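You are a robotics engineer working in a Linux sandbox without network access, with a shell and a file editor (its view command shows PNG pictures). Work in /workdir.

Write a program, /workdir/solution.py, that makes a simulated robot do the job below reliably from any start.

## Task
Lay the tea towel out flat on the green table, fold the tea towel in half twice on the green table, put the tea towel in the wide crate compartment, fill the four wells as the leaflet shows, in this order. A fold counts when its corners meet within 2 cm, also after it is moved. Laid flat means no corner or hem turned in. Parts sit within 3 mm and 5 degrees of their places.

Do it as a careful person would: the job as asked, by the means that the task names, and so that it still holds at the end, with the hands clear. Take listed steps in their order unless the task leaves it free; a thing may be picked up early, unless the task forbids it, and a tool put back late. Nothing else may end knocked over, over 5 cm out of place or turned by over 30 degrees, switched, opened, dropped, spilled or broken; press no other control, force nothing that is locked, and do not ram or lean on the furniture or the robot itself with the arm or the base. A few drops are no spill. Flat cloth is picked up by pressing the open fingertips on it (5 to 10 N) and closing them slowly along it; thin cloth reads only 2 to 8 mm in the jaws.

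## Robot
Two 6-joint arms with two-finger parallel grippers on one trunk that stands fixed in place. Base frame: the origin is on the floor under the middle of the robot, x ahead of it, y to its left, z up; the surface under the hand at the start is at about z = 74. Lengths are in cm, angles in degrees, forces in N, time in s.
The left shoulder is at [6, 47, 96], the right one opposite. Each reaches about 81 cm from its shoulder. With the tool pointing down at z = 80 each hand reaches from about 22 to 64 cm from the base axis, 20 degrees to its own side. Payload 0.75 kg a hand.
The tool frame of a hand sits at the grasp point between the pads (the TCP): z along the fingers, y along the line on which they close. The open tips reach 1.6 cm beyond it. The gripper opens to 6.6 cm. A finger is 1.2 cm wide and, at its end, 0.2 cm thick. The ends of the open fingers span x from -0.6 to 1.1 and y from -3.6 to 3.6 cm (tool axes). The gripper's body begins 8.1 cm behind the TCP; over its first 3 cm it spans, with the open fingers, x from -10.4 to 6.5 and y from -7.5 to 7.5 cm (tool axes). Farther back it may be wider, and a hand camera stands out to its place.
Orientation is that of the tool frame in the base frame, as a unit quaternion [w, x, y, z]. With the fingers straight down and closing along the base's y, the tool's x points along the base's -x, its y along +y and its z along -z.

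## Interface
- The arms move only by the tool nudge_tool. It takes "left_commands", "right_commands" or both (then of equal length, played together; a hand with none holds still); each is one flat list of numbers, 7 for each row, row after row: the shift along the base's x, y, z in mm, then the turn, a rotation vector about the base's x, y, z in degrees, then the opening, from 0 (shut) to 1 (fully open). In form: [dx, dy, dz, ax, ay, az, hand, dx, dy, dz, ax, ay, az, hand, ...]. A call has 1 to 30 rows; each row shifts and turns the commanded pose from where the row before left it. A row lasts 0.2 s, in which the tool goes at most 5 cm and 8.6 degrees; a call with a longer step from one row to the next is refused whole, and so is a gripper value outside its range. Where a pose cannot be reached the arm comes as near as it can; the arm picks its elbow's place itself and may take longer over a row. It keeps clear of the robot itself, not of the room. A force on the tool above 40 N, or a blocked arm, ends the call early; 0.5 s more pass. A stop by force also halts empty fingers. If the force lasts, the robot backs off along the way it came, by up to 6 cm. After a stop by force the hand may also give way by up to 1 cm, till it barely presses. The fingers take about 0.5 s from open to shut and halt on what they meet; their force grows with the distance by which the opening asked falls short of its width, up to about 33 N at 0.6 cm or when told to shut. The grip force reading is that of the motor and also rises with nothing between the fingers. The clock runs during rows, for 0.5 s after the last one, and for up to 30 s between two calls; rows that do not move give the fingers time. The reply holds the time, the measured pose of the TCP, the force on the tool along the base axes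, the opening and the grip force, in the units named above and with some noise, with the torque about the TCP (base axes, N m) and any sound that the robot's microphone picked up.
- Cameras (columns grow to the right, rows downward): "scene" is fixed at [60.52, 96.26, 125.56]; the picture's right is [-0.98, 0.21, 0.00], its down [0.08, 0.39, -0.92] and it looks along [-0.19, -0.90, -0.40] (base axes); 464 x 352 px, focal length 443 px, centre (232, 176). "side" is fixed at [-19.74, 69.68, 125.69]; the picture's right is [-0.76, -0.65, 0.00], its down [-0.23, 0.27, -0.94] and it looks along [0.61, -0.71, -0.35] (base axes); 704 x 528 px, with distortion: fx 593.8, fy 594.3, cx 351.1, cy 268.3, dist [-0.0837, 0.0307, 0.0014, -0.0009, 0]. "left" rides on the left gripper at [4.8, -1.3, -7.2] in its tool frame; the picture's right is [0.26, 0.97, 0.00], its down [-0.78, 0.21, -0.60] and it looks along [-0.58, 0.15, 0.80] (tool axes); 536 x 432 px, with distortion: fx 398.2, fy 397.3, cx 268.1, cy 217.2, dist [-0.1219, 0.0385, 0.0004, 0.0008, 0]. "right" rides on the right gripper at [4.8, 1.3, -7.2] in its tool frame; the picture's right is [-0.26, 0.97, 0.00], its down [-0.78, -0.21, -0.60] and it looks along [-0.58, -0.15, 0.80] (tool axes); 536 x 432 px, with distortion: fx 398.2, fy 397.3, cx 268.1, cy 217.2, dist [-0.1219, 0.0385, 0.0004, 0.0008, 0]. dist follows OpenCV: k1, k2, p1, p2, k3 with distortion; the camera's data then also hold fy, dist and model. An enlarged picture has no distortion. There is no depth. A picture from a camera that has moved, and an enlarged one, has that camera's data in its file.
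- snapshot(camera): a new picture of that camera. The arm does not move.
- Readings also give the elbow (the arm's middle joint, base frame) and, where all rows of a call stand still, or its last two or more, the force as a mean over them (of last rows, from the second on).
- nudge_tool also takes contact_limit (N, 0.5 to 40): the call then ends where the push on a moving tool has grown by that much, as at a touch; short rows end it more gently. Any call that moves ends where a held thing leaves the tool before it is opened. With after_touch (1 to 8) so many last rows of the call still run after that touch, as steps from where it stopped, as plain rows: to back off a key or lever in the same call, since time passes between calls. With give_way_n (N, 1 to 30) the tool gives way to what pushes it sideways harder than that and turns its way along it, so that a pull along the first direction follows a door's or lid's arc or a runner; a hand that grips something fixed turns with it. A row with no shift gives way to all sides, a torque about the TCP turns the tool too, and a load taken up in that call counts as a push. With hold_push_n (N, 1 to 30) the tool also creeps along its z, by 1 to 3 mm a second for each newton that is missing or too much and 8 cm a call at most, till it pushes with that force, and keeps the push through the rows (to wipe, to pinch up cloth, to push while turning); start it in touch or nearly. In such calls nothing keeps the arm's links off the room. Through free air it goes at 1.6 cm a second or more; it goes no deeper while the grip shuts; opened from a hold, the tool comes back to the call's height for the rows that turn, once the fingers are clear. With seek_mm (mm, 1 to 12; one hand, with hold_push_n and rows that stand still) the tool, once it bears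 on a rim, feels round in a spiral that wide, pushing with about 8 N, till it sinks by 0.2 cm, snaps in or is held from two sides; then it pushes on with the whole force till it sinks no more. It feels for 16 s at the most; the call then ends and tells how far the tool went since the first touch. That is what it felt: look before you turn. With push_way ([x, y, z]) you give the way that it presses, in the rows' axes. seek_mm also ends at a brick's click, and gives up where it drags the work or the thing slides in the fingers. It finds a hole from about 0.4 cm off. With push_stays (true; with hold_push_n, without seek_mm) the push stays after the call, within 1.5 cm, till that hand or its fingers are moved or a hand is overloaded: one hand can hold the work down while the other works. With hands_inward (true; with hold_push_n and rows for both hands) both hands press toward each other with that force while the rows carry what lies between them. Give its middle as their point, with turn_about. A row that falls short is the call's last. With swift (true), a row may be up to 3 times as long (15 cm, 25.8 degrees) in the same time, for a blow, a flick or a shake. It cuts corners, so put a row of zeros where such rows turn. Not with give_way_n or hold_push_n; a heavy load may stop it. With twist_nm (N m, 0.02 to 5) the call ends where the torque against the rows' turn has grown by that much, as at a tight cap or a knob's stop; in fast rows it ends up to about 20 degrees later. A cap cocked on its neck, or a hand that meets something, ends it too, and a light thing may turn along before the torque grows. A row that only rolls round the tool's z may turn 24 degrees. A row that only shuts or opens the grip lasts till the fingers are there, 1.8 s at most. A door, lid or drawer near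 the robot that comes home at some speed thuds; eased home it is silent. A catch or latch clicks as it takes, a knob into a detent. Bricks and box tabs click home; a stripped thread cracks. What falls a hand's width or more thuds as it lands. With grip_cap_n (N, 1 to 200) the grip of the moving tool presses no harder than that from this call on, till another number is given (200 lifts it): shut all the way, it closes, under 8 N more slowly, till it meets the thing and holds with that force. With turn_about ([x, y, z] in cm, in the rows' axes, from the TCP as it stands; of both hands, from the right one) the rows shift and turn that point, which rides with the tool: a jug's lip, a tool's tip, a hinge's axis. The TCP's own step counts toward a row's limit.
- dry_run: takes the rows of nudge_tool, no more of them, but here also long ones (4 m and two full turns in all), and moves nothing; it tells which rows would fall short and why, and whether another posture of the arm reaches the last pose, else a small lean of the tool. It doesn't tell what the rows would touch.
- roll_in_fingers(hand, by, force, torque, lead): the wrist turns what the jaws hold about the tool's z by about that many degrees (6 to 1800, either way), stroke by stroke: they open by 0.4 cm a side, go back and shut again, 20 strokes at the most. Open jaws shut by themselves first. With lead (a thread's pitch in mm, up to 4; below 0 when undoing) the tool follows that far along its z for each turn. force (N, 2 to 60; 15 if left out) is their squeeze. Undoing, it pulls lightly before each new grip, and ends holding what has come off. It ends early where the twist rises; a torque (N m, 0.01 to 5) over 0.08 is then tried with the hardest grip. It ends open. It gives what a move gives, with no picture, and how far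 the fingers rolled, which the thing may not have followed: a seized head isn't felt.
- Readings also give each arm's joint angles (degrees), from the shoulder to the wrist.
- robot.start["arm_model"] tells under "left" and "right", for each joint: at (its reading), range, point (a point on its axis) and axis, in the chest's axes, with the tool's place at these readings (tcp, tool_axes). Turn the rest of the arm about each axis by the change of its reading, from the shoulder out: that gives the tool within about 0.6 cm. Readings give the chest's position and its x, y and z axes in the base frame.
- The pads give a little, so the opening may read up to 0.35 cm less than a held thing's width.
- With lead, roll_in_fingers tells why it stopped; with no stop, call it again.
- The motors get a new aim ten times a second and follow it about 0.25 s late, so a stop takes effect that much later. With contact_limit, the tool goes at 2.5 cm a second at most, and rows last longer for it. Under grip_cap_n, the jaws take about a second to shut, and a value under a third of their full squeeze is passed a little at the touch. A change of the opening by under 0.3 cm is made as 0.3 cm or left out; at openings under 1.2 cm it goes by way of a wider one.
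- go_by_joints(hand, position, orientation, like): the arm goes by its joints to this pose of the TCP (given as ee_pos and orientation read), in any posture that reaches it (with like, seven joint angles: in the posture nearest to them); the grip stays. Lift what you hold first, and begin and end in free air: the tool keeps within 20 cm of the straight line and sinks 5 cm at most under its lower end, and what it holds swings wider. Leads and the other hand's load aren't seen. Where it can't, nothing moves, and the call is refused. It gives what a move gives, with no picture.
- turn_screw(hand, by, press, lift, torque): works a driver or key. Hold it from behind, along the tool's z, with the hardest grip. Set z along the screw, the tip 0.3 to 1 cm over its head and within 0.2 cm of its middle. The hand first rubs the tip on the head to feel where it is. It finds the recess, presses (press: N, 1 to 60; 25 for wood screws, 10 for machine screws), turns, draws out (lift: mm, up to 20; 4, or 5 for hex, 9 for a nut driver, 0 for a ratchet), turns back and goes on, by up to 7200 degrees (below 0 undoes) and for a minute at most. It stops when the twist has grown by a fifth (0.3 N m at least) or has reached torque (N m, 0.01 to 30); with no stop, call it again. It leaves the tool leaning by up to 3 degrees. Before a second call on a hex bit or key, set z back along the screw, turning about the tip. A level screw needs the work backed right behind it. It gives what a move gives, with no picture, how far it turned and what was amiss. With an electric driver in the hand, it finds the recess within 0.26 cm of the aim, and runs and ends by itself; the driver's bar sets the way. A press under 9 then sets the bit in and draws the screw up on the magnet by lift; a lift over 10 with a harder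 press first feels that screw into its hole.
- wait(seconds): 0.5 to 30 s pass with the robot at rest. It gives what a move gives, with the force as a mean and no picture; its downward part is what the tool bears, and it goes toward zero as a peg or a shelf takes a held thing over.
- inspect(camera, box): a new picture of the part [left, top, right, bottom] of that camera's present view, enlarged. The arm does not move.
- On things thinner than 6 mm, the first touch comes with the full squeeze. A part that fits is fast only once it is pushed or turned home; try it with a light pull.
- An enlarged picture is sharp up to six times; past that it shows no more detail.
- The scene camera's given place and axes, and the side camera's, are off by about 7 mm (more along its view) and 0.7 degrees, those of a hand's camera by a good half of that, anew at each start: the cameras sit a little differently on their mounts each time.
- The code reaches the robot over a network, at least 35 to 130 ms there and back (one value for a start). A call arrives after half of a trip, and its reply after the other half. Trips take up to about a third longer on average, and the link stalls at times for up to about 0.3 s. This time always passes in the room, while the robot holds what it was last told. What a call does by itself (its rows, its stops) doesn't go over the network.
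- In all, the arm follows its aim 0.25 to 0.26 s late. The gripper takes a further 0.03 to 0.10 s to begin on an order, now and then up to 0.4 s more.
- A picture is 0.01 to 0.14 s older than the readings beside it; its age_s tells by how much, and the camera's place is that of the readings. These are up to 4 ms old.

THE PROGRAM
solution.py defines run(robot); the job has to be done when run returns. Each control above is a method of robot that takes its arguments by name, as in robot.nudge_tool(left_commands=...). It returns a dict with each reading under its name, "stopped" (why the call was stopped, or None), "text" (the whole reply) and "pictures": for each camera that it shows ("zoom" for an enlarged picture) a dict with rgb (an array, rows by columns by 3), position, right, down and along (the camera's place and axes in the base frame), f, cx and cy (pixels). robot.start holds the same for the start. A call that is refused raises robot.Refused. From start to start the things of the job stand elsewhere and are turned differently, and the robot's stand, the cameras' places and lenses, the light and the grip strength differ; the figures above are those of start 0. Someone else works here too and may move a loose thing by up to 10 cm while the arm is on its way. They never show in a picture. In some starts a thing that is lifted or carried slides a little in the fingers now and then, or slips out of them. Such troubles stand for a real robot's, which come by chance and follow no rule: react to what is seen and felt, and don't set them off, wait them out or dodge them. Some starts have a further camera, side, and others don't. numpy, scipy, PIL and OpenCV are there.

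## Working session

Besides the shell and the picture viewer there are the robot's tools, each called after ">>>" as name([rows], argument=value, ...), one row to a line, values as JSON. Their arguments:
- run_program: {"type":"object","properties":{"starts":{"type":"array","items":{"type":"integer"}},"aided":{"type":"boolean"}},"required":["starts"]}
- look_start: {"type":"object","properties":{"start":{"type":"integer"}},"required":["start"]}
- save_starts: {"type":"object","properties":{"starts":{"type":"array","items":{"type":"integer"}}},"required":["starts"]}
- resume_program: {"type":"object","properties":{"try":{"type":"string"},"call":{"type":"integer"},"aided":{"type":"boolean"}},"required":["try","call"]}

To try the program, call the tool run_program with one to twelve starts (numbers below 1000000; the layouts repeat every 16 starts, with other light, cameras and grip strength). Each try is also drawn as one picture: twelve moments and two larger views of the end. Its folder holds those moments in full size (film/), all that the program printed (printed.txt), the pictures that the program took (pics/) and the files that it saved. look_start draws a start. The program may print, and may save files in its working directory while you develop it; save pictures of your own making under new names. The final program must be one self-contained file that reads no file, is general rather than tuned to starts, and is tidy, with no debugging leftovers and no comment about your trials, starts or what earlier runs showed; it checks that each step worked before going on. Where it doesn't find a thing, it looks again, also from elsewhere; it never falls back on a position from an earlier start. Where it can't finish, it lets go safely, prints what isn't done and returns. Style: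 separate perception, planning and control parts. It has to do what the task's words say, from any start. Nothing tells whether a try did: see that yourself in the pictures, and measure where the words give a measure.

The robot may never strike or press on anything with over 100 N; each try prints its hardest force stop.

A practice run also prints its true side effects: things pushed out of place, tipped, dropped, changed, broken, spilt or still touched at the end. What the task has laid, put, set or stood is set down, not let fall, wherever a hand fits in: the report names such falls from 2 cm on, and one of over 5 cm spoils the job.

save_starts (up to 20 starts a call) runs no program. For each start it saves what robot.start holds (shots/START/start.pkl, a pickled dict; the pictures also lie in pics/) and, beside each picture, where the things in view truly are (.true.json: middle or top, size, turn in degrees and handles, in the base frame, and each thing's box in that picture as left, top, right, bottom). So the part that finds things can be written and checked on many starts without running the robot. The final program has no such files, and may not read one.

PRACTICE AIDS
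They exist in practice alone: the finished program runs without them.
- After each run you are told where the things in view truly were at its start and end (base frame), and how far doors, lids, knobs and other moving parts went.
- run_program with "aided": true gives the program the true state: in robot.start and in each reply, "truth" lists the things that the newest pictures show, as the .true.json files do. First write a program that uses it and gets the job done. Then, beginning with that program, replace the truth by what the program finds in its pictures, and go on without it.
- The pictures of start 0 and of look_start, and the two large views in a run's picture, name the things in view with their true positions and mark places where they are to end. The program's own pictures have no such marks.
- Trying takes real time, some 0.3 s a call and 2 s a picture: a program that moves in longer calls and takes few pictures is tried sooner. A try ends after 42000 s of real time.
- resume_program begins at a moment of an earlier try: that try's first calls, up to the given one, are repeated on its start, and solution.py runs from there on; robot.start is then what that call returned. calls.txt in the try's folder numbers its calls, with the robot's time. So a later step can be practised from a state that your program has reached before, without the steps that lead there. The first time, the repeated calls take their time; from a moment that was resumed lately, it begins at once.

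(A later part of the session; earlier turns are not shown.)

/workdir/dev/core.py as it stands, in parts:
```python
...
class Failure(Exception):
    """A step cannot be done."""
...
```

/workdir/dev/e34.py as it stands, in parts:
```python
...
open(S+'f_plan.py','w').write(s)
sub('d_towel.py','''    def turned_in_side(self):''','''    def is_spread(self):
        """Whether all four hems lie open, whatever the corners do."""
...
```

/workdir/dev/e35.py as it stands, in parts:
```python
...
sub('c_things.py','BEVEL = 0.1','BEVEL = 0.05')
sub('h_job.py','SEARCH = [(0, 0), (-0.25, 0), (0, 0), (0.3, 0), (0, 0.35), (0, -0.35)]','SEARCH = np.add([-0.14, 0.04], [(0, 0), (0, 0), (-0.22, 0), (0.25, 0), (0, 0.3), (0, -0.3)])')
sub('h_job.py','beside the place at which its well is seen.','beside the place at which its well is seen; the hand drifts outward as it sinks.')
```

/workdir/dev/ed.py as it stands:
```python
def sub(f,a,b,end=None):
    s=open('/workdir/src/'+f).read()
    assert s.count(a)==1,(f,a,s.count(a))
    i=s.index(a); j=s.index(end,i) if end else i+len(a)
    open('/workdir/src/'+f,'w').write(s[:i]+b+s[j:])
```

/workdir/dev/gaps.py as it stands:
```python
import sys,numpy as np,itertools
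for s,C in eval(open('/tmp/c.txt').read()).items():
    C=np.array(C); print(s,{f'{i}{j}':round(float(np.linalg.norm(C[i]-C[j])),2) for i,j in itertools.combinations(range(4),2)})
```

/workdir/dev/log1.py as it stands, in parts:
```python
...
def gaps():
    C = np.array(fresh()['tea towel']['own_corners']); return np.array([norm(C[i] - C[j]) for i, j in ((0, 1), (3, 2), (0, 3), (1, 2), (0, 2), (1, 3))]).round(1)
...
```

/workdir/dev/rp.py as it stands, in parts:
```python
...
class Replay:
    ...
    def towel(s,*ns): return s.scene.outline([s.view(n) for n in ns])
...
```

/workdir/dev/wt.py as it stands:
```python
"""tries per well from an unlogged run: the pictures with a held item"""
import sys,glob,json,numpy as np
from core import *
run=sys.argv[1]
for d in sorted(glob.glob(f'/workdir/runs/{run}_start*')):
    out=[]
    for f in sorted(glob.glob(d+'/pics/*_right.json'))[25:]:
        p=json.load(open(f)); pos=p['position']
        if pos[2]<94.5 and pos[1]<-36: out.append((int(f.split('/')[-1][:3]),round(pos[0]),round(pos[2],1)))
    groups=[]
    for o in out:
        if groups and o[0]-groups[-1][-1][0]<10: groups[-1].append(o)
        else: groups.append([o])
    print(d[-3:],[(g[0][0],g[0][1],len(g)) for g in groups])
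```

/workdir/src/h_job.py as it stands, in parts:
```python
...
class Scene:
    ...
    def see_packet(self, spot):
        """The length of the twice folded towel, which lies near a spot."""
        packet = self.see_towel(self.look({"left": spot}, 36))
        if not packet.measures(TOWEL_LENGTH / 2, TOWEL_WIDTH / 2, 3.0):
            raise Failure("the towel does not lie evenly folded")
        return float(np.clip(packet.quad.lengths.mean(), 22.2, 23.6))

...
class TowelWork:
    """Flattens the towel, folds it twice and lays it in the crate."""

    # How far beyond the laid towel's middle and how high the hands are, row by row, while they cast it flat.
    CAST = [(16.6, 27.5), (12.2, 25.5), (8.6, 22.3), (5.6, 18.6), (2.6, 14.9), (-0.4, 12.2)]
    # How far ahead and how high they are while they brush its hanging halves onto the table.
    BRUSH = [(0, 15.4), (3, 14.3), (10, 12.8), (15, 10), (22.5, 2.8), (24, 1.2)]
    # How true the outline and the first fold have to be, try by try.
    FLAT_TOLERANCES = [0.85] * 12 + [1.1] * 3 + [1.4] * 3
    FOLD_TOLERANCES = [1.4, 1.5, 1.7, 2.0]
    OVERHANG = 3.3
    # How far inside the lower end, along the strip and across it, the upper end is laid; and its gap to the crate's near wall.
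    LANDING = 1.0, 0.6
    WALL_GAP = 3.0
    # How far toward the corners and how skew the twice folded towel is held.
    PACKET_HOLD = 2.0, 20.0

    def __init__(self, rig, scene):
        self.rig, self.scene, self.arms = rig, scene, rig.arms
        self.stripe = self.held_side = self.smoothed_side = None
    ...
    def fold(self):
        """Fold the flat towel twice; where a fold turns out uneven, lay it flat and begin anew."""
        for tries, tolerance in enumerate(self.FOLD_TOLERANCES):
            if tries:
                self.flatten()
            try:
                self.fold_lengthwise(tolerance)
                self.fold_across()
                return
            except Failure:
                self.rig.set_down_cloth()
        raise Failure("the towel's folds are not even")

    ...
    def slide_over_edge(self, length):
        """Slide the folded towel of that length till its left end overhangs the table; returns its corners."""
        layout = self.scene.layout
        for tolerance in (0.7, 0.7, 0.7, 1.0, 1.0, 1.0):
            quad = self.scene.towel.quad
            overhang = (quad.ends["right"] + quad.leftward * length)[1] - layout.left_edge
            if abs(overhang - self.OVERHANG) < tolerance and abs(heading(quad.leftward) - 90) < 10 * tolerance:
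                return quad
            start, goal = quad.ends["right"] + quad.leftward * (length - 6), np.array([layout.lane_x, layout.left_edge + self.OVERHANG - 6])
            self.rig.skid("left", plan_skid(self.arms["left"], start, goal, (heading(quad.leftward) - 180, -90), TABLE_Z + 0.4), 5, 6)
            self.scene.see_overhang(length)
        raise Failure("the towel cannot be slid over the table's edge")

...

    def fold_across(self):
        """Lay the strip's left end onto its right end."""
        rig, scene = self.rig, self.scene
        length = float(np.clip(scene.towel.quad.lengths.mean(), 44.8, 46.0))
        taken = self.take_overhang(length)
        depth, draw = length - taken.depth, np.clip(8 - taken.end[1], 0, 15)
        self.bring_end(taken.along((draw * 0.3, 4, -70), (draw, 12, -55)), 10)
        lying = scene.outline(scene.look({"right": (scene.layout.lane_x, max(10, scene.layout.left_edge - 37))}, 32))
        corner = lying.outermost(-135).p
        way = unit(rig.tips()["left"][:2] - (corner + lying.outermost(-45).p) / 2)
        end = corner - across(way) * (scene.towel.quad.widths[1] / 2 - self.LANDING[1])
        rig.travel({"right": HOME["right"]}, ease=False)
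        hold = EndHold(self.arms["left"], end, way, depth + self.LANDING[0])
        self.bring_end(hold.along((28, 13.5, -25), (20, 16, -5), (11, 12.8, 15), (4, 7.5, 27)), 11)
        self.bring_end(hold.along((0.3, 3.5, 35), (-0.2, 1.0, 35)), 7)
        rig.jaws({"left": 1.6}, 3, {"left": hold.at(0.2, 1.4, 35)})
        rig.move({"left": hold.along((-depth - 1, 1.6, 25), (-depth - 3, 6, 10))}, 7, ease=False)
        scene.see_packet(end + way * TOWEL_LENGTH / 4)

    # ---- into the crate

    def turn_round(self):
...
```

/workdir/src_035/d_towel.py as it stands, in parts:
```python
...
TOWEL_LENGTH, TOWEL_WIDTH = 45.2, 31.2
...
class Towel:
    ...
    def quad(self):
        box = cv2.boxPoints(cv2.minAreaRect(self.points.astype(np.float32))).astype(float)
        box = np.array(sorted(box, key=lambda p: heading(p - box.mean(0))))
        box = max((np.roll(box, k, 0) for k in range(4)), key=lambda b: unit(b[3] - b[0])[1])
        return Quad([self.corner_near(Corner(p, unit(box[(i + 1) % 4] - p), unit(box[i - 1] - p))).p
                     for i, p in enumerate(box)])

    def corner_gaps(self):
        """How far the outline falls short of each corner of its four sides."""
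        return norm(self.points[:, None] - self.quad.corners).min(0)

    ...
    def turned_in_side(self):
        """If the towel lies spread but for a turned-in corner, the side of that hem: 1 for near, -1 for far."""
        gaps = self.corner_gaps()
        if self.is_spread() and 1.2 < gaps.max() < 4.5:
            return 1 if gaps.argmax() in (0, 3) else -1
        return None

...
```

```bash
cd /workdir; grep -n "^def \|^class " src/f_plan.py; sed -n '/^class Pinch/,/^def plan_skid/p' src/f_plan.py | head -260
```

```text
24:def viewing_pose(hand, target, distance, R):
39:def survey_poses():
44:def tip_pose(tip, R):
48:def tip_of(pose):
52:def reaching(arm, tip, R, margin=3.0):
64:class Block:
84:def arm_balls(arm, q, width):
93:def gap_to_blocks(balls, blocks):
97:def gap_between(a, b):
101:def joint_tracks(routes):
109:def plan_travel(arms, now, ends, blocks, free):
147:def plan_look(arm, spot, distance, blocks, least_pitch=-24):
158:def plan_looks(arms, spots, distance, blocks):
170:class Layout:
197:def block_of(solid, pose):
207:class Pinch:
251:def pinch_options(arm, crest, out, width, goal, blocks):
263:def cheapest(options, what):
270:def turn_between(start, end):
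275:def ridge_pinches(arm, corner, overlap, turn, bearing, blocks):
288:def plan_hem_pinches(arms, hem, blocks):
298:def plan_crease_pinch(arm, quad, blocks):
305:class Sheet:
327:def free_shifts(towel, blocks, near_edge):
336:def plan_pull(arms, hem, shifts):
344:def plan_hem(arms, towel, last_side, shifts):
361:def leading_spot(towel, way):
370:def plan_skid(arm, start, end, yaws, z):
382:def plan_towel_slide(arms, towel, pull):
393:def plan_smoothing(arms, hand, corner):
400:class EndHold:
420:def web_grip(crate):
427:def moved_by(pose, local):
431:def relative(pose, frame):
435:def standing(pose):
442:def grips_on(item, pose, for_well):
456:def jaw_width(grip):
460:def pose_cost(arm, pose, width, blocks):
475:def item_gap(item, pose, blocks):
479:def plan_carry(arm, item, grip, start, goal, blocks):
496:def plan_move(arm, item, start, goals, blocks, for_well=False):
510:def standing_at(item, xy):
514:def lying_at(item, xy, pose, shoulder):
520:def plan_drag(arm, pose, toward, blocks):
528:def seated_in(item, crate):
class Pinch:
    """One fingertip stands on the cloth at a spot, the other a width out from it, and they shut.

    With sweep 0 they meet in the middle; with sweep 1 only the outer finger moves.  The cloth
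    is later to be turned by the angle goal.
    """

    def __init__(self, arm, spot, out, width, yaw, pitch, goal=0.0, sweep=0.0):
        self.arm, self.spot, self.out, self.width, self.yaw, self.pitch = arm, spot, out, width, yaw, pitch
        self.goal, self.sweep, self.turn = goal, sweep, 0.0
        # For a pinch by a corner: the spot's place along its hems, and the way from the crest out to the bare table.
        self.insets = self.margin = None

    @property
    def crest(self):
        return self.spot + self.out * self.width / 2

    def pose(self, width, z, shift=0.0):
        """The hand with the jaws that wide and the fingertips at the height z."""
        R = tool_axes(self.yaw, self.pitch)
        middle = self.crest + shift - self.out * self.sweep * (self.width - width) / 2
        return tip_pose(at_height(middle, z + 0.6 * abs(R[2, 0])), R)

    def possible(self, blocks, draw=0.0):
        steps = (self.width, 0, 0.0), (0.4, 0, 0.0), (0.4, 2.5, 0.0), (self.width, 0, draw), (self.width, 4, draw)
        joints = [self.arm.inverse(self.pose(width, TABLE_Z + z, shift), 2) for width, z, shift in steps]
        return all(q is not None for q in joints) and gap_to_blocks(arm_balls(self.arm, joints[0], self.width), blocks) > 0.5

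    @cached_property
    def balls(self):
        """The room that the hand takes when it has lifted the cloth."""
        return arm_balls(self.arm, self.arm.inverse(self.pose(0.4, TABLE_Z + 2.5)), 0.4)

    def carried(self, tip, turn=None):
        """The hand with the pinched spot at a point, turned about the vertical since the pinch."""
        return reaching(self.arm, tip, tool_axes(self.yaw + (self.turn if turn is None else turn)))

    def undone_at(self, spot, draw):
        """The pinch whose reverse opens this one out from a spot, with room for a draw after it."""
        options = (Pinch(self.arm, spot, along(heading(self.out) + self.goal), self.width, self.yaw + self.goal, pitch, sweep=1.0)
                   for pitch in PITCHES)
        return cheapest(((abs(k.pitch), k) for k in options if k.possible([STAND], draw)), "set the towel down")


def pinch_options(arm, crest, out, width, goal, blocks):
    """The ways to make a pinch, with their costs; each leaves room to be aimed a little farther out or in."""
    bearing = heading(crest - arm.shoulder[:2])
    for flip in (90, -90):
        yaw = bearing + wrap(heading(out) + flip - bearing)
        roll = max(abs(yaw - bearing), abs(yaw + goal - bearing))
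        turn = np.clip(yaw + goal, HANGING_BEARING[arm.hand] - WRIST_ROLL, HANGING_BEARING[arm.hand] + WRIST_ROLL) - yaw
        options = (Pinch(arm, crest - out * width / 2, out, width, yaw, pitch, turn) for pitch in PITCHES)
        for pinch in itertools.islice((k for k in options if k.possible(blocks, out * np.sign(out @ along(bearing)))), 1):
            yield abs(pinch.pitch) + 0.1 * roll + 2 * max(0, roll - 135) + 2 * abs(goal - turn), pinch


def cheapest(options, what):
    options = list(options)
    if not options:
        raise Failure(f"there is no way to {what}")
    return min(options, key=lambda option: option[0])[1]


def turn_between(start, end):
    """The turn from one heading to another, counter-clockwise unless the other way is under a quarter turn."""
    return (end - start + 90) % 360 - 90


def ridge_pinches(arm, corner, overlap, turn, bearing, blocks):
    """Pinches that raise a ridge beside a corner's long hem, with their costs.

    The cloth is later turned by about turn, so that this hem runs along the bearing.
    """
    hems, goal = np.array([corner.a, corner.b]), turn + wrap(bearing - heading(corner.a) - turn)
    for swing in (0, -12, 12, -24, 24):
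        out = along(heading(-corner.b) + swing)
        for cost, pinch in pinch_options(arm, corner.p + CORNER_CREST @ hems, out, RIDGE_WIDTH, goal, blocks):
            pinch.insets, pinch.margin = hems @ (pinch.spot - corner.p), (CORNER_CREST[1] + overlap) / -(out @ corner.b)
            yield cost + abs(swing), pinch


def plan_hem_pinches(arms, hem, blocks):
    """Pinches on both corners of a hem that keep the hands apart, or None if they cannot reach them."""
    turn = turn_between(heading(hem.corners["left"].p - hem.corners["right"].p), 90 if hem.long else 180)
    bearings = dict(zip(HANDS, (-90, 90) if hem.long else (-90, -115) if hem.side > 0 else (90, 90)))
    options = [ridge_pinches(arms[h], hem.corners[h], hem.overlaps[h], turn, bearings[h], blocks) for h in HANDS]
    pairs = [(a_cost + b_cost + 8 * max(0, 2 - gap), {"left": a, "right": b})
             for (a_cost, a), (b_cost, b) in itertools.product(*options) for gap in [gap_between(a.balls, b.balls)] if gap > 0]
    return cheapest(pairs, "pinch the towel's corners") if pairs else None


def plan_crease_pinch(arm, quad, blocks):
    """A pinch that raises the flat towel's middle line near one end."""
    crest = quad.ends[arm.hand] - quad.leftward * SIDE[arm.hand] * CREASE_INSET
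    return cheapest(pinch_options(arm, crest, quad.away, CREASE_WIDTH, wrap(90 - heading(quad.leftward)), blocks),
                    "pinch the towel's middle")


class Sheet:
    """The towel held by both hands a span apart, the left one along a heading from the right and a drop lower."""

    def __init__(self, pinches, span, angle, drop=0.0):
        self.pinches, self.span, self.angle, self.drop = pinches, span, angle, drop

    def station(self, middle, span, angle, share):
        """Each hand's point and turn."""
        return {h: (middle + at_height(along(angle) * span / 2 * SIDE[h], -self.drop * share * (h == "left")),
                    k.turn + (k.goal - k.turn) * share) for h, k in self.pinches.items()}

    def at(self, x, y, height):
        return self.station(np.array([x, y, TABLE_Z + height]), self.span, self.angle, 1.0)

    def hoisted(self, tips, x, y, height):
        """Stations that lift the towel from where the fingertips are, and turn it on the way."""
        start, gap = (tips["left"] + tips["right"]) / 2, (tips["left"] - tips["right"])[:2]
        way, span = np.array([x, y, TABLE_Z + height]) - start, min(norm(gap), self.span)
        return [self.station(start + way * [t * t, t * t, min(1, 1.3 * t)], span + (self.span - span) * min(1, 1.6 * t),
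                             heading(gap) + turn_between(heading(gap), self.angle) * t, t) for t in np.linspace(0.1, 1, 10)]


def free_shifts(towel, blocks, near_edge):
    """The shifts by which the towel can slide without leaving the table or coming up against a thing."""
    nearest = min(0.0, near_edge + 4 - towel.points[:, 0].min())
    shifts = np.array([(0, 0), *itertools.product(np.arange(nearest, 10), range(-25, 26))])
    outlines = at_height(towel.points[::10] + shifts[:, None], TABLE_Z + 0.5)
    gaps = np.array([block.distance(outlines).min(1) for block in blocks])
    return shifts[(gaps >= np.minimum(gaps[:, :1], 2.5)).all(0)]


def plan_pull(arms, hem, shifts):
    """The shift after which both hands reach a hem's corners with ease, or by how much they still do not."""
    reaches = {"left": 55 if hem.long else 57, "right": 54}
    beyond = np.max([norm(hem.corners[h].p + shifts - arms[h].shoulder[:2]) - reaches[h] for h in HANDS], axis=0)
    best = np.argmin(norm(shifts) + 4 * np.maximum(beyond, 0))
    return shifts[best], beyond[best]


def plan_hem(arms, towel, last_side, shifts):
    """The hem to hang the towel by next, and the pull that would bring it within easy reach.

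    A clear long hem saves a step; of the two, the one that was cast free last has the smoother corners.
    A short hem on the robot's side takes a step more, and any short hem would undo a towel that lies spread.
    """
    def option(likeness, hem):
        pull, beyond = plan_pull(arms, hem, shifts)
        if hem.long:
            bonus = (1 + 0.4 * hem.side if likeness >= 9 else -2) - 3 * (hem.side == last_side)
        else:
            bonus = -2.5 * (hem.side < 0) - 5 * towel.is_spread()
        return norm(pull) / 25 + max(0.0, beyond - 14) - likeness - bonus, (hem, pull)

    return cheapest(itertools.starmap(option, towel.hems()), "take the towel by a hem")


def leading_spot(towel, way):
    """The spot well inside the towel's outline from which it is best pulled along that way."""
    spots = towel.points - towel.outward * 3.6
    spots = spots[norm(spots[:, None] - towel.points).min(1) > 3.2]
    if len(spots) == 0:
        return towel.centre
    return spots[np.argmax((spots - towel.centre) @ way - abs((spots - towel.centre) @ across(way)))]


def plan_skid(arm, start, end, yaws, z):
```

```bash
cd /workdir/dev; cat > /tmp/e2.py <<'E'
from ed import sub
sub('h_job.py','FLAT_TOLERANCES = [0.85] * 12 + [1.1] * 3 + [1.4] * 3','FLAT_TOLERANCES = [0.72] * 6 + [0.85] * 6 + [1.1] * 3 + [1.4] * 3')
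sub('d_towel.py','1.2 < gaps.max() < 4.5','0.72 < gaps.max() < 4.5')
sub('h_job.py','''            start, goal = quad.ends["right"] + quad.leftward * (length - 6), np.array([layout.lane_x, layout.left_edge + self.OVERHANG - 6])
''','''            slack = math.copysign(length * self.SLACK, self.OVERHANG - overhang)
            start = quad.ends["right"] + quad.leftward * (length - 6)
            goal = np.array([layout.lane_x, layout.left_edge + self.OVERHANG + slack - 6])
''')
sub('h_job.py','''    OVERHANG = 3.3
''','''    # How far a folded end is slid over the table's edge, and by what share of its length the towel lags behind the hand.
    OVERHANG, SLACK = 3.3, 0.014
''')
sub('h_job.py','''                self.fold_across()
''','''                self.fold_across(tolerance - 0.5)
''')
sub('h_job.py','''    def fold_across(self):
''','''    def fold_across(self, tolerance):
''')
sub('h_job.py','''        scene.see_packet(end + way * TOWEL_LENGTH / 4)
''','''        scene.see_packet(end + way * TOWEL_LENGTH / 4)
        if scene.towel.corner_gaps()[:2].max() > tolerance:
            raise Failure("the second fold is not even")
''')
sub('h_job.py','How true the outline and the first fold have to be','How true the outline and the folds have to be')
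E
PYTHONPATH=. python3 /tmp/e2.py; ./build.sh; ./wall.sh; grep -n -i "force\|stop" ../runs/035_start206/calls.txt | head; sed -n 1,5p ../runs/035_start206/calls.txt | cut -c1-200
```

```text
== start 0
  t 633 cpu 23 calls 284 pics 75 [26, 74, 155, 179, 243, 415, 465, 523, 581] {('well matchbox', 'oil bottle'): 0.8}
  crate [-0.4  0.1] wells [0.11, 0.15, 0.11, 0.08]
== start 1
  limit pack left [ 54.16  46.68  26.49 -10.47 127.43 -27.05]
  limit pack left [ 54.19  46.8   26.16 -10.54 127.75 -27.57]
  t 677 cpu 21 calls 304 pics 80 [26, 95, 207, 230, 279, 452, 505, 562, 620] {('flatten', 'leaf'): -1.6}
  crate [-0.4  0.1] wells [0.12, 0.14, 0.1, 0.02]
  near leaf ['flatten', 'spread', 'lay_out', 'unpinch', 'wipe', [57.0, 18.0, 73.0], [57.0, -24.0, 73.0]]
== start 2
  t 607 cpu 18 calls 279 pics 72 [25, 96, 170, 194, 244, 413, 463, 509, 555] {}
  crate [-0.4 -0.1] wells [0.11, 0.16, 0.15, 0.03]
== start 3
  t 607 cpu 23 calls 286 pics 72 [26, 95, 161, 185, 235, 404, 457, 509, 555] {}
  crate [-0.4 -0.1] wells [0.13, 0.17, 0.14, 0.07]
== start 4
  t 630 cpu 22 calls 289 pics 74 [26, 92, 157, 181, 245, 418, 469, 524, 577] {('well candle tin', 'wax melt bar'): 0.7}
  crate [-0.4  0.1] wells [0.11, 0.17, 0.14, 0.03]
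== start 5
  t 612 cpu 17 calls 281 pics 75 [25, 77, 155, 179, 244, 413, 463, 512, 558] {}
  crate [-0.5 -0. ] wells [0.11, 0.16, 0.16, 0.03]
== start 6
  t 662 cpu 18 calls 303 pics 77 [27, 83, 161, 185, 264, 436, 491, 552, 610] {('well matchbox', 'oil bottle'): 0.5}
  crate [-0.4  0.1] wells [0.14, 0.16, 0.15, 0.07]
== start 7
  t 648 cpu 17 calls 294 pics 76 [26, 91, 170, 193, 258, 430, 480, 537, 595] {}
  crate [-0.4 -0. ] wells [0.12, 0.13, 0.11, 0.08]
== start 8
  t 621 cpu 23 calls 281 pics 73 [26, 82, 155, 178, 227, 401, 453, 509, 563] {}
  crate [-0.4  0.1] wells [0.14, 0.14, 0.16, 0.06]
== start 9
  t 653 cpu 20 calls 299 pics 76 [26, 97, 176, 199, 264, 436, 486, 542, 597] {}
  crate [-0.4  0.1] wells [0.12, 0.14, 0.13, 0.03]
== start 10
  t 620 cpu 23 calls 276 pics 73 [26, 80, 161, 184, 234, 407, 458, 513, 566] {('well wax melt bar', 'candle tin'): 0.6}
  crate [-0.4  0. ] wells [0.12, 0.14, 0.15, 0.04]
== start 11
  Failure t=77 the oil bottle is not where it was ['run', 'clear_table', 'shift', 'transfer', 'pick']
  t 653 cpu 23 calls 294 pics 77 [26, 104, 187, 210, 260, 433, 484, 543, 600] {}
  crate [-0.4  0.1] wells [0.11, 0.12, 0.13, 0.04]
== start 12
  t 642 cpu 23 calls 296 pics 76 [26, 92, 171, 195, 259, 432, 482, 537, 590] {}
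  crate [-0.4  0.1] wells [0.11, 0.11, 0.11, 0.06]
== start 13
  Failure t=97 the right hand cannot slide the towel ['flatten', 'spread', 'pull_nearer', 'plan_towel_slide', 'plan_skid']
  Failure t=97 the left hand cannot slide the towel ['flatten', 'spread', 'pull_nearer', 'plan_towel_slide', 'plan_skid']
  t 643 cpu 15 calls 293 pics 74 [26, 92, 175, 199, 248, 425, 477, 534, 590] {}
  crate [-0.4  0.1] wells [0.17, 0.12, 0.14, 0.08]
== start 14
  limit pack left [ 54.16  46.68  26.49 -10.47 127.43 -27.05]
  limit pack left [ 54.19  46.8   26.16 -10.54 127.75 -27.57]
  t 648 cpu 16 calls 293 pics 74 [26, 94, 178, 202, 252, 425, 478, 536, 590] {('well wax melt bar', 'oil bottle'): 0.5}
  crate [-0.4  0.1] wells [0.12, 0.16, 0.17, 0.12]
== start 15
  t 623 cpu 19 calls 282 pics 73 [26, 78, 141, 164, 229, 401, 453, 510, 566] {('well matchbox', 'oil bottle'): 0.6}
  crate [-0.4  0.1] wells [0.13, 0.12, 0.12, 0.07]
1 3.0 s nudge_tool
2 3.0 s snapshot
3 3.1 s snapshot
4 5.2 s nudge_tool
5 5.3 s snapshot
```

>>> run_program(starts=[216,217,218,219,220,221,222,223,224,225,226,227])

```text
start 216: the program ran to its end; ended at 1937 s after 1021 calls; force stops 6, the hardest at 44 N; side effects: none; picture: runs/039_start216/film.png
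truly, at the start (base frame, cm): tea towel middle [48.6, -6.6, 75.7], its own corners [[40.3, 0.0, 74.1], [48.1, -0.4, 74.1], [61.2, 1.8, 76.7], [50.5, -23.8, 74.2]], 28% lying open; green table top [60.0, -19.0, 74.0], turned 90.0 degrees; wide crate compartment top [47.0, -45.5, 74.5], turned -90.0 degrees; candle tin middle [47.1, 8.4, 76.8], turned -145.0 degrees; wax melt bar middle [55.4, 18.1, 77.7], turned -61.0 degrees; blue matchbox middle [30.5, 5.1, 76.8], turned 28.0 degrees; small oil bottle middle [57.6, 25.7, 77.8], turned -165.0 degrees; gift crate middle [47.0, -49.0, 75.8], turned -90.0 degrees
truly, at the end (base frame, cm): tea towel middle [47.0, -46.8, 75.0], its own corners [[35.5, -52.6, 75.2], [35.7, -53.0, 74.9], [35.4, -51.7, 75.1], [36.1, -53.3, 74.6]], 26% lying open; green table top [60.0, -19.0, 74.0], turned 90.0 degrees; wide crate compartment top [46.3, -45.0, 74.5], turned -90.0 degrees; candle tin middle [55.9, -59.1, 78.2], turned 121.0 degrees; wax melt bar middle [49.0, -59.1, 79.1], turned 90.0 degrees; blue matchbox middle [42.8, -59.1, 78.2], turned -90.0 degrees; small oil bottle middle [36.5, -59.2, 79.2], turned 78.0 degrees; gift crate middle [46.3, -48.5, 75.8], turned -90.0 degrees

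start 217: the program ran to its end; ended at 1034 s after 584 calls; force stops 0; side effects: none; picture: runs/039_start217/film.png
truly, at the start (base frame, cm): tea towel middle [44.6, -1.0, 75.9], its own corners [[40.7, 9.1, 74.1], [46.8, 5.4, 74.1], [59.8, 1.9, 74.1], [38.5, -13.9, 74.1]], 25% lying open; green table top [54.9, -14.0, 74.0], turned 90.0 degrees; wide crate compartment top [42.0, -40.5, 74.5], turned -90.0 degrees; candle tin middle [51.6, 21.7, 76.8], turned -177.0 degrees; wax melt bar middle [44.8, 36.0, 77.7], turned 108.0 degrees; blue matchbox middle [31.3, 6.9, 76.8], turned 66.0 degrees; small oil bottle middle [27.1, 30.3, 77.8], turned 178.0 degrees
truly, at the end (base frame, cm): tea towel middle [41.5, -41.5, 75.1], its own corners [[31.3, -47.6, 75.9], [31.4, -47.8, 75.0], [30.3, -48.0, 75.0], [30.1, -47.2, 74.6]], 25% lying open; green table top [54.9, -14.0, 74.0], turned 90.0 degrees; wide crate compartment top [41.0, -39.8, 74.5], turned -89.0 degrees; candle tin middle [50.8, -53.8, 78.2], turned -40.0 degrees; wax melt bar middle [43.7, -53.9, 79.1], turned -89.0 degrees; blue matchbox middle [37.6, -53.9, 78.2], turned -89.0 degrees; small oil bottle middle [31.3, -54.1, 79.2], turned 85.0 degrees; gift crate middle [41.0, -43.3, 75.8], turned -89.0 degrees; leaflet middle [71.6, -34.4, 87.3], turned -88.0 degrees

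start 218: the program ran to its end; ended at 1235 s after 655 calls; force stops 1, the hardest at 48 N; side effects: none; picture: runs/039_start218/film.png
truly, at the start (base frame, cm): tea towel middle [52.2, -3.0, 76.0], its own corners [[44.2, 4.8, 74.1], [53.2, 3.2, 74.1], [62.9, 4.0, 74.1], [55.2, -19.0, 74.2]], 25% lying open; green table top [54.9, -14.0, 74.0], turned 90.0 degrees; wide crate compartment top [42.0, -40.5, 74.5], turned -90.0 degrees; candle tin middle [47.9, 34.7, 76.8], turned -151.0 degrees; wax melt bar middle [49.2, 20.3, 77.7], turned -132.0 degrees; blue matchbox middle [60.8, 35.5, 76.8], turned -52.0 degrees; small oil bottle middle [26.5, 8.3, 77.8], turned -20.0 degrees; gift crate middle [42.0, -44.0, 75.8], turned -90.0 degrees
truly, at the end (base frame, cm): tea towel middle [42.0, -41.6, 75.1], its own corners [[31.0, -47.7, 75.0], [32.2, -47.2, 76.2], [30.0, -47.8, 75.1], [31.9, -48.9, 74.6]], 26% lying open; green table top [54.9, -14.0, 74.0], turned 90.0 degrees; wide crate compartment top [41.7, -40.0, 74.5], turned -90.0 degrees; candle tin middle [51.3, -54.2, 78.2], turned 79.0 degrees; wax melt bar middle [44.3, -54.1, 79.1], turned -90.0 degrees; blue matchbox middle [38.1, -54.1, 78.2], turned 90.0 degrees; small oil bottle middle [31.9, -54.1, 79.2], turned -3.0 degrees; gift crate middle [41.7, -43.5, 75.8], turned -90.0 degrees

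start 219: the program ran to its end; ended at 797 s after 453 calls; force stops 0; side effects: none; picture: runs/039_start219/film.png
truly, at the start (base frame, cm): tea towel middle [44.9, -1.6, 75.9], its own corners [[39.0, 8.2, 74.1], [46.6, 3.1, 74.1], [61.6, 2.0, 74.1], [45.6, -18.2, 74.2]], 28% lying open; green table top [54.9, -14.0, 74.0], turned 90.0 degrees; wide crate compartment top [42.0, -40.5, 74.5], turned -90.0 degrees; candle tin middle [68.4, 16.6, 76.8], turned 47.0 degrees; wax melt bar middle [49.0, 26.2, 77.7], turned -43.0 degrees; blue matchbox middle [38.3, 23.4, 76.8], turned 172.0 degrees; small oil bottle middle [23.5, 27.4, 77.8], turned 97.0 degrees; gift crate middle [42.0, -44.0, 75.8], turned -90.0 degrees
truly, at the end (base frame, cm): tea towel middle [41.0, -41.9, 74.9], its own corners [[30.6, -48.3, 75.5], [30.3, -48.7, 75.4], [29.8, -49.1, 75.4], [30.2, -48.9, 74.6]], 27% lying open; green table top [54.9, -14.0, 74.0], turned 90.0 degrees; wide crate compartment top [41.4, -40.0, 74.5], turned -90.0 degrees; candle tin middle [51.0, -53.9, 78.2], turned 31.0 degrees; wax melt bar middle [44.0, -54.1, 79.1], turned 90.0 degrees; blue matchbox middle [37.9, -54.1, 78.2], turned -90.0 degrees; small oil bottle middle [31.7, -54.2, 79.2], turned 86.0 degrees; gift crate middle [41.4, -43.5, 75.8], turned -90.0 degrees

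start 220: the program ran to its end; ended at 664 s after 383 calls; force stops 0; side effects: none; picture: runs/039_start220/film.png
truly, at the start (base frame, cm): tea towel middle [47.1, 2.9, 76.0], its own corners [[37.9, 11.3, 74.1], [46.4, 8.8, 74.1], [58.3, 9.3, 77.7], [50.7, -13.8, 74.1]], 24% lying open; green table top [55.0, -14.0, 74.0], turned 90.0 degrees; wide crate compartment top [42.0, -40.5, 74.5], turned -90.0 degrees; candle tin middle [54.6, 25.7, 76.8], turned -87.0 degrees; wax melt bar middle [31.8, 29.4, 77.7], turned 97.0 degrees; blue matchbox middle [45.3, 36.6, 76.8], turned 84.0 degrees; small oil bottle middle [40.1, 17.3, 77.8], turned -174.0 degrees; gift crate middle [42.0, -44.0, 75.8], turned -90.0 degrees
truly, at the end (base frame, cm): tea towel middle [43.2, -31.8, 75.8], its own corners [[50.8, -15.6, 74.7], [50.7, -15.7, 74.1], [32.8, -48.1, 75.3], [47.6, -34.6, 74.7]], 33% lying open; green table top [55.0, -14.0, 74.0], turned 90.0 degrees; wide crate compartment top [41.3, -40.0, 74.5], turned -89.0 degrees; candle tin middle [53.3, 33.4, 76.8], turned -106.0 degrees; wax melt bar middle [60.2, 37.9, 77.7], turned -180.0 degrees; blue matchbox middle [53.6, 41.6, 76.8], turned 90.0 degrees; small oil bottle middle [62.8, 30.5, 77.8], turned -179.0 degrees; gift crate middle [41.3, -43.5, 75.8], turned -89.0 degrees; leaflet middle [72.5, -44.2, 87.3], turned -92.0 degrees
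Stopped: the towel does not lie folded inside the compartment. Not done: put it in the crate, put the candle tin in its well, put the wax melt bar in its well, put the matchbox in its well, put the oil bottle in its well.

start 221: the program ran to its end; ended at 955 s after 567 calls; force stops 0; side effects: none; picture: runs/039_start221/film.png
truly, at the start (base frame, cm): tea towel middle [49.9, -14.3, 75.9], its own corners [[42.2, -5.7, 74.1], [50.3, -7.7, 74.1], [63.3, -6.8, 74.2], [51.4, -31.2, 74.2]], 29% lying open; green table top [60.0, -19.0, 74.0], turned 90.0 degrees; wide crate compartment top [47.0, -45.5, 74.5], turned -90.0 degrees; candle tin middle [60.8, 4.1, 76.8], turned 57.0 degrees; wax melt bar middle [50.7, 18.4, 77.7], turned 163.0 degrees; blue matchbox middle [30.3, 14.5, 76.8], turned 159.0 degrees; small oil bottle middle [43.5, 35.8, 77.8], turned 35.0 degrees; gift crate middle [47.0, -49.0, 75.8], turned -90.0 degrees
truly, at the end (base frame, cm): tea towel middle [42.0, -2.3, 74.3], its own corners [[58.7, -24.3, 74.1], [27.3, -25.6, 74.3], [28.0, 19.7, 74.1], [53.1, 17.6, 74.2]], 94% lying open; green table top [60.0, -19.0, 74.0], turned 90.0 degrees; wide crate compartment top [47.0, -45.5, 74.5], turned -90.0 degrees; candle tin middle [64.9, 25.4, 76.8], turned 56.0 degrees; wax melt bar middle [55.4, 28.2, 77.7], turned 166.0 degrees; blue matchbox middle [61.8, 32.5, 76.8], turned -180.0 degrees; small oil bottle middle [55.2, 36.3, 77.8], turned 38.0 degrees; gift crate middle [47.0, -49.0, 75.8], turned -90.0 degrees
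Stopped: the towel does not lie flat. Not done: lay the towel flat, fold it twice, put it in the crate, put the candle tin in its well, put the wax melt bar in its well, put the matchbox in its well, put the oil bottle in its well.

start 222: the program ran to its end; ended at 830 s after 482 calls; force stops 0; side effects: none; picture: runs/039_start222/film.png
truly, at the start (base frame, cm): tea towel middle [46.5, -15.2, 76.1], its own corners [[42.3, -4.9, 74.1], [49.4, -10.0, 74.1], [59.2, -13.1, 76.9], [40.0, -28.5, 74.2]], 25% lying open; wide crate compartment top [42.0, -50.5, 74.5], turned -90.0 degrees; candle tin middle [41.5, 27.8, 76.8], turned 133.0 degrees; wax melt bar middle [37.9, 5.7, 77.7], turned -30.0 degrees; blue matchbox middle [49.1, 9.1, 76.8], turned -135.0 degrees; small oil bottle middle [28.9, 15.4, 77.8], turned -178.0 degrees; gift crate middle [42.0, -54.0, 75.8], turned -90.0 degrees; leaflet middle [67.6, -57.9, 87.3], turned -89.0 degrees
truly, at the end (base frame, cm): tea towel middle [39.9, 9.8, 74.4], its own corners [[49.2, 15.3, 74.3], [48.6, 15.2, 74.1], [50.3, 21.2, 74.3], [50.7, 21.0, 74.1]], 29% lying open; green table top [54.9, -24.0, 74.0], turned 90.0 degrees; wide crate compartment top [42.0, -50.5, 74.5], turned -90.0 degrees; candle tin middle [53.8, 31.4, 76.8], turned 140.0 degrees; wax melt bar middle [69.8, 26.1, 77.7], turned -14.0 degrees; blue matchbox middle [58.9, 25.5, 76.8], turned -117.0 degrees; small oil bottle middle [64.1, 31.4, 77.8], turned -104.0 degrees; gift crate middle [42.0, -54.0, 75.8], turned -90.0 degrees; leaflet middle [67.6, -57.9, 87.3], turned -89.0 degrees
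Stopped: the towel does not lie evenly folded. Not done: put it in the crate, put the candle tin in its well, put the wax melt bar in its well, put the matchbox in its well, put the oil bottle in its well.

start 223: the program ran to its end; ended at 868 s after 474 calls; force stops 0; side effects: none; picture: runs/039_start223/film.png
truly, at the start (base frame, cm): tea towel middle [45.0, -0.8, 76.0], its own corners [[33.0, 2.9, 74.1], [43.7, 3.4, 74.1], [57.9, 8.6, 76.3], [47.9, -17.4, 74.1]], 29% lying open; green table top [54.9, -14.0, 74.0], turned 90.0 degrees; wide crate compartment top [42.0, -40.5, 74.5], turned -90.0 degrees; candle tin middle [54.8, 38.6, 76.8], turned -136.0 degrees; wax melt bar middle [32.0, 26.9, 77.7], turned 94.0 degrees; blue matchbox middle [32.5, 8.1, 76.8], turned -162.0 degrees; small oil bottle middle [50.0, 15.7, 77.8], turned -163.0 degrees; gift crate middle [42.0, -44.0, 75.8], turned -90.0 degrees
truly, at the end (base frame, cm): tea towel middle [41.4, -41.3, 75.0], its own corners [[30.3, -47.2, 75.3], [30.3, -47.6, 75.2], [30.3, -48.1, 74.7], [30.6, -47.3, 74.6]], 27% lying open; green table top [54.9, -14.0, 74.0], turned 90.0 degrees; wide crate compartment top [41.6, -40.1, 74.5], turned -91.0 degrees; candle tin middle [51.1, -54.4, 78.2], turned 101.0 degrees; wax melt bar middle [44.0, -54.2, 79.1], turned -91.0 degrees; blue matchbox middle [38.0, -54.1, 78.2], turned -90.0 degrees; small oil bottle middle [31.7, -54.0, 79.2], turned 102.0 degrees; gift crate middle [41.6, -43.6, 75.8], turned -91.0 degrees

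start 224: the program ran to its end; ended at 1061 s after 598 calls; force stops 0; side effects: none; picture: runs/039_start224/film.png
truly, at the start (base frame, cm): tea towel middle [50.5, -1.8, 75.9], its own corners [[42.8, 6.1, 74.1], [51.4, 5.1, 74.1], [61.1, 6.1, 74.1], [52.5, -19.1, 74.2]], 28% lying open; green table top [55.0, -14.0, 74.0], turned 90.0 degrees; wide crate compartment top [42.0, -40.5, 74.5], turned -90.0 degrees; candle tin middle [71.5, 28.8, 76.8], turned -127.0 degrees; wax melt bar middle [50.0, 11.7, 77.7], turned -149.0 degrees; blue matchbox middle [51.9, 35.8, 76.8], turned 110.0 degrees; small oil bottle middle [39.9, 23.9, 77.8], turned 53.0 degrees
truly, at the end (base frame, cm): tea towel middle [42.6, -41.1, 75.2], its own corners [[33.4, -48.4, 75.1], [33.8, -46.7, 76.6], [29.5, -47.9, 74.6], [31.0, -47.9, 76.0]], 26% lying open; green table top [55.0, -14.0, 74.0], turned 90.0 degrees; wide crate compartment top [41.6, -40.1, 74.5], turned -91.0 degrees; candle tin middle [51.0, -54.3, 78.2], turned 108.0 degrees; wax melt bar middle [44.0, -54.3, 79.1], turned -91.0 degrees; blue matchbox middle [37.9, -54.1, 78.2], turned -91.0 degrees; small oil bottle middle [31.7, -54.1, 79.2], turned -55.0 degrees; gift crate middle [41.6, -43.6, 75.8], turned -91.0 degrees

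start 225: the program ran to its end; ended at 1845 s after 1028 calls; force stops 0; side effects: none; picture: runs/039_start225/film.png
truly, at the start (base frame, cm): tea towel middle [45.1, -7.6, 75.8], its own corners [[36.3, -1.5, 74.1], [44.1, -1.4, 74.1], [51.6, 3.2, 74.1], [53.2, -23.7, 74.2]], 29% lying open; green table top [54.9, -19.0, 74.0], turned 90.0 degrees; wide crate compartment top [42.0, -45.5, 74.5], turned -90.0 degrees; candle tin middle [57.5, 0.9, 76.8], turned 67.0 degrees; wax melt bar middle [54.2, 16.1, 77.7], turned 75.0 degrees; blue matchbox middle [39.7, 16.6, 76.8], turned -89.0 degrees; small oil bottle middle [34.4, 24.8, 77.8], turned -76.0 degrees; gift crate middle [42.0, -49.0, 75.8], turned -90.0 degrees; leaflet middle [70.7, -44.4, 87.3], turned -80.0 degrees
truly, at the end (base frame, cm): tea towel middle [41.9, -46.4, 75.0], its own corners [[30.7, -53.2, 75.0], [30.8, -52.2, 74.6], [30.7, -52.2, 76.1], [30.5, -53.2, 75.3]], 26% lying open; green table top [54.9, -19.0, 74.0], turned 90.0 degrees; wide crate compartment top [41.1, -44.7, 74.5], turned -89.0 degrees; candle tin middle [51.1, -58.6, 78.2], turned -98.0 degrees; wax melt bar middle [44.0, -58.7, 79.1], turned -89.0 degrees; blue matchbox middle [37.9, -58.9, 78.2], turned 93.0 degrees; small oil bottle middle [31.6, -59.0, 79.2], turned 164.0 degrees; gift crate middle [41.2, -48.2, 75.8], turned -89.0 degrees; leaflet middle [71.3, -44.9, 87.3], turned -81.0 degrees

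start 226: the program ran to its end; ended at 851 s after 476 calls; force stops 0; side effects: none; picture: runs/039_start226/film.png
truly, at the start (base frame, cm): tea towel middle [40.2, 4.6, 76.0], its own corners [[38.1, 15.3, 74.1], [43.4, 9.9, 74.1], [56.4, 0.1, 76.7], [33.0, -10.7, 74.3]], 27% lying open; green table top [54.9, -4.0, 74.0], turned 90.0 degrees; wide crate compartment top [42.0, -30.5, 74.5], turned -90.0 degrees; candle tin middle [48.5, 20.3, 76.8], turned 151.0 degrees; wax melt bar middle [69.0, 23.9, 77.7], turned 103.0 degrees; blue matchbox middle [47.5, 49.8, 76.8], turned 152.0 degrees; small oil bottle middle [30.1, 22.2, 77.8], turned -166.0 degrees; gift crate middle [42.0, -34.0, 75.8], turned -90.0 degrees
truly, at the end (base frame, cm): tea towel middle [41.3, -31.3, 74.9], its own corners [[30.5, -38.2, 75.2], [30.8, -38.7, 74.9], [30.1, -38.9, 74.7], [30.5, -38.5, 74.6]], 26% lying open; green table top [54.9, -4.0, 74.0], turned 90.0 degrees; wide crate compartment top [41.2, -30.2, 74.5], turned -90.0 degrees; candle tin middle [50.8, -44.3, 78.2], turned -18.0 degrees; wax melt bar middle [43.9, -44.2, 79.1], turned -90.0 degrees; blue matchbox middle [37.7, -44.3, 78.2], turned 90.0 degrees; small oil bottle middle [31.5, -44.3, 79.2], turned 104.0 degrees; gift crate middle [41.2, -33.7, 75.8], turned -90.0 degrees; leaflet middle [72.6, -39.8, 87.3], turned -85.0 degrees

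start 227: the program ran to its end; ended at 706 s after 388 calls; force stops 0; side effects: none; picture: runs/039_start227/film.png
truly, at the start (base frame, cm): tea towel middle [43.0, 4.9, 75.8], its own corners [[34.0, 12.1, 74.1], [42.1, 11.3, 74.1], [55.5, 14.3, 74.1], [46.7, -12.0, 74.1]], 29% lying open; green table top [54.9, -4.0, 74.0], turned 90.0 degrees; wide crate compartment top [42.0, -30.5, 74.5], turned -90.0 degrees; candle tin middle [43.8, 35.1, 76.8], turned 0.0 degrees; wax melt bar middle [58.6, 25.2, 77.7], turned -157.0 degrees; blue matchbox middle [29.1, 26.2, 76.8], turned 148.0 degrees; small oil bottle middle [48.1, 42.6, 77.8], turned -111.0 degrees; gift crate middle [42.0, -34.0, 75.8], turned -90.0 degrees
truly, at the end (base frame, cm): tea towel middle [43.5, -31.1, 75.6], its own corners [[30.6, -37.1, 75.2], [30.9, -37.9, 74.6], [32.5, -38.3, 74.6], [42.6, -32.4, 74.6]], 25% lying open; green table top [54.9, -4.0, 74.0], turned 90.0 degrees; wide crate compartment top [41.2, -29.9, 74.5], turned -90.0 degrees; candle tin middle [50.8, -44.1, 78.2], turned -123.0 degrees; wax melt bar middle [43.7, -44.1, 79.1], turned 90.0 degrees; blue matchbox middle [37.7, -44.0, 78.2], turned 91.0 degrees; small oil bottle middle [31.4, -44.1, 79.2], turned 90.0 degrees; gift crate middle [41.2, -33.4, 75.8], turned -90.0 degrees
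```

```bash
cd /workdir/dev; cat > /tmp/c.txt <<'E'
{216:[[35.5, -52.6, 75.2], [35.7, -53.0, 74.9], [35.4, -51.7, 75.1], [36.1, -53.3, 74.6]],
217:[[31.3, -47.6, 75.9], [31.4, -47.8, 75.0], [30.3, -48.0, 75.0], [30.1, -47.2, 74.6]],
218:[[31.0, -47.7, 75.0], [32.2, -47.2, 76.2], [30.0, -47.8, 75.1], [31.9, -48.9, 74.6]],
219:[[30.6, -48.3, 75.5], [30.3, -48.7, 75.4], [29.8, -49.1, 75.4], [30.2, -48.9, 74.6]],
223:[[30.3, -47.2, 75.3], [30.3, -47.6, 75.2], [30.3, -48.1, 74.7], [30.6, -47.3, 74.6]],
224:[[33.4, -48.4, 75.1], [33.8, -46.7, 76.6], [29.5, -47.9, 74.6], [31.0, -47.9, 76.0]],
225:[[30.7, -53.2, 75.0], [30.8, -52.2, 74.6], [30.7, -52.2, 76.1], [30.5, -53.2, 75.3]],
226:[[30.5, -38.2, 75.2], [30.8, -38.7, 74.9], [30.1, -38.9, 74.7], [30.5, -38.5, 74.6]],
227:[[30.6, -37.1, 75.2], [30.9, -37.9, 74.6], [32.5, -38.3, 74.6], [42.6, -32.4, 74.6]]}
E
python3 gaps.py; cat mp.py; python3 wt.py 039
```

```text
216 {'01': 0.54, '02': 0.91, '03': 1.1, '12': 1.35, '13': 0.58, '23': 1.82}
217 {'01': 0.93, '02': 1.4, '03': 1.81, '12': 1.12, '13': 1.49, '23': 0.92}
218 {'01': 1.77, '02': 1.01, '03': 1.55, '12': 2.53, '13': 2.35, '23': 2.25}
219 {'01': 0.51, '02': 1.14, '03': 1.15, '12': 0.64, '13': 0.83, '23': 0.92}
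223 {'01': 0.41, '02': 1.08, '03': 0.77, '12': 0.71, '13': 0.73, '23': 0.86}
224 {'01': 2.3, '02': 3.96, '03': 2.61, '12': 4.89, '13': 3.1, '23': 2.05}
225 {'01': 1.08, '02': 1.49, '03': 0.36, '12': 1.5, '13': 1.26, '23': 1.3}
226 {'01': 0.66, '02': 0.95, '03': 0.67, '12': 0.75, '13': 0.47, '23': 0.57}
227 {'01': 1.04, '02': 2.33, '03': 12.9, '12': 1.65, '13': 12.93, '23': 11.7}
"""montage of a run's pictures: mp.py RUN_DIR cols n n n ..."""
import sys,glob
from PIL import Image, ImageDraw
d,c=sys.argv[1],int(sys.argv[2]); fs=[glob.glob(f'/workdir/runs/{d}/pics/{int(n):03d}_*.png')[0] for n in sys.argv[3:]]
W=1600//c;H=W*432//536
im=Image.new('RGB',(W*c,H*((len(fs)+c-1)//c)))
for k,f in enumerate(fs):
    p=Image.open(f).convert('RGB').resize((W,H)); ImageDraw.Draw(p).text((4,4),f.split('/')[-1],fill=(255,255,0)); im.paste(p,(k%c*W,k//c*H))
im.save('/workdir/view/a.png')
216 [(966, 52, 1)]
217 [(490, 46, 1), (528, 45, 1), (565, 38, 1), (602, 27, 1), (630, 27, 1)]
218 [(590, 48, 1), (627, 46, 1), (664, 40, 1), (702, 28, 1)]
219 [(369, 47, 1), (408, 45, 1), (447, 39, 2), (491, 27, 1)]
220 []
221 []
222 []
223 [(373, 48, 1), (412, 46, 1), (448, 40, 1), (487, 29, 1), (515, 28, 1)]
224 [(511, 48, 1), (523, 47, 1), (561, 45, 2), (607, 39, 1), (643, 27, 1)]
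225 [(966, 47, 1)]
226 [(342, 46, 1), (375, 42, 1), (411, 37, 3), (450, 36, 1), (487, 26, 1), (515, 27, 1)]
227 [(246, 41, 1), (318, 46, 1), (354, 42, 1), (392, 36, 1), (424, 27, 1)]
```

>>> save_starts(starts=[216,217,218,219,220,221,222,223,224,225,226,227])

```text
shots/216: start.pkl, pics/000_scene.true.json, pics/000_right.true.json, pics/000_left.true.json, pics/000_side.true.json
shots/217: start.pkl, pics/000_scene.true.json, pics/000_right.true.json, pics/000_left.true.json, pics/000_side.true.json
shots/218: start.pkl, pics/000_scene.true.json, pics/000_right.true.json, pics/000_left.true.json, pics/000_side.true.json
shots/219: start.pkl, pics/000_scene.true.json, pics/000_right.true.json, pics/000_left.true.json, pics/000_side.true.json
shots/220: start.pkl, pics/000_scene.true.json, pics/000_right.true.json, pics/000_left.true.json, pics/000_side.true.json
shots/221: start.pkl, pics/000_scene.true.json, pics/000_right.true.json, pics/000_left.true.json, pics/000_side.true.json
shots/222: start.pkl, pics/000_scene.true.json, pics/000_right.true.json, pics/000_left.true.json, pics/000_side.true.json
shots/223: start.pkl, pics/000_scene.true.json, pics/000_right.true.json, pics/000_left.true.json, pics/000_side.true.json
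shots/224: start.pkl, pics/000_scene.true.json, pics/000_right.true.json, pics/000_left.true.json, pics/000_side.true.json
shots/225: start.pkl, pics/000_scene.true.json, pics/000_right.true.json, pics/000_left.true.json, pics/000_side.true.json
shots/226: start.pkl, pics/000_scene.true.json, pics/000_right.true.json, pics/000_left.true.json, pics/000_side.true.json
shots/227: start.pkl, pics/000_scene.true.json, pics/000_right.true.json, pics/000_left.true.json, pics/000_side.true.json
```

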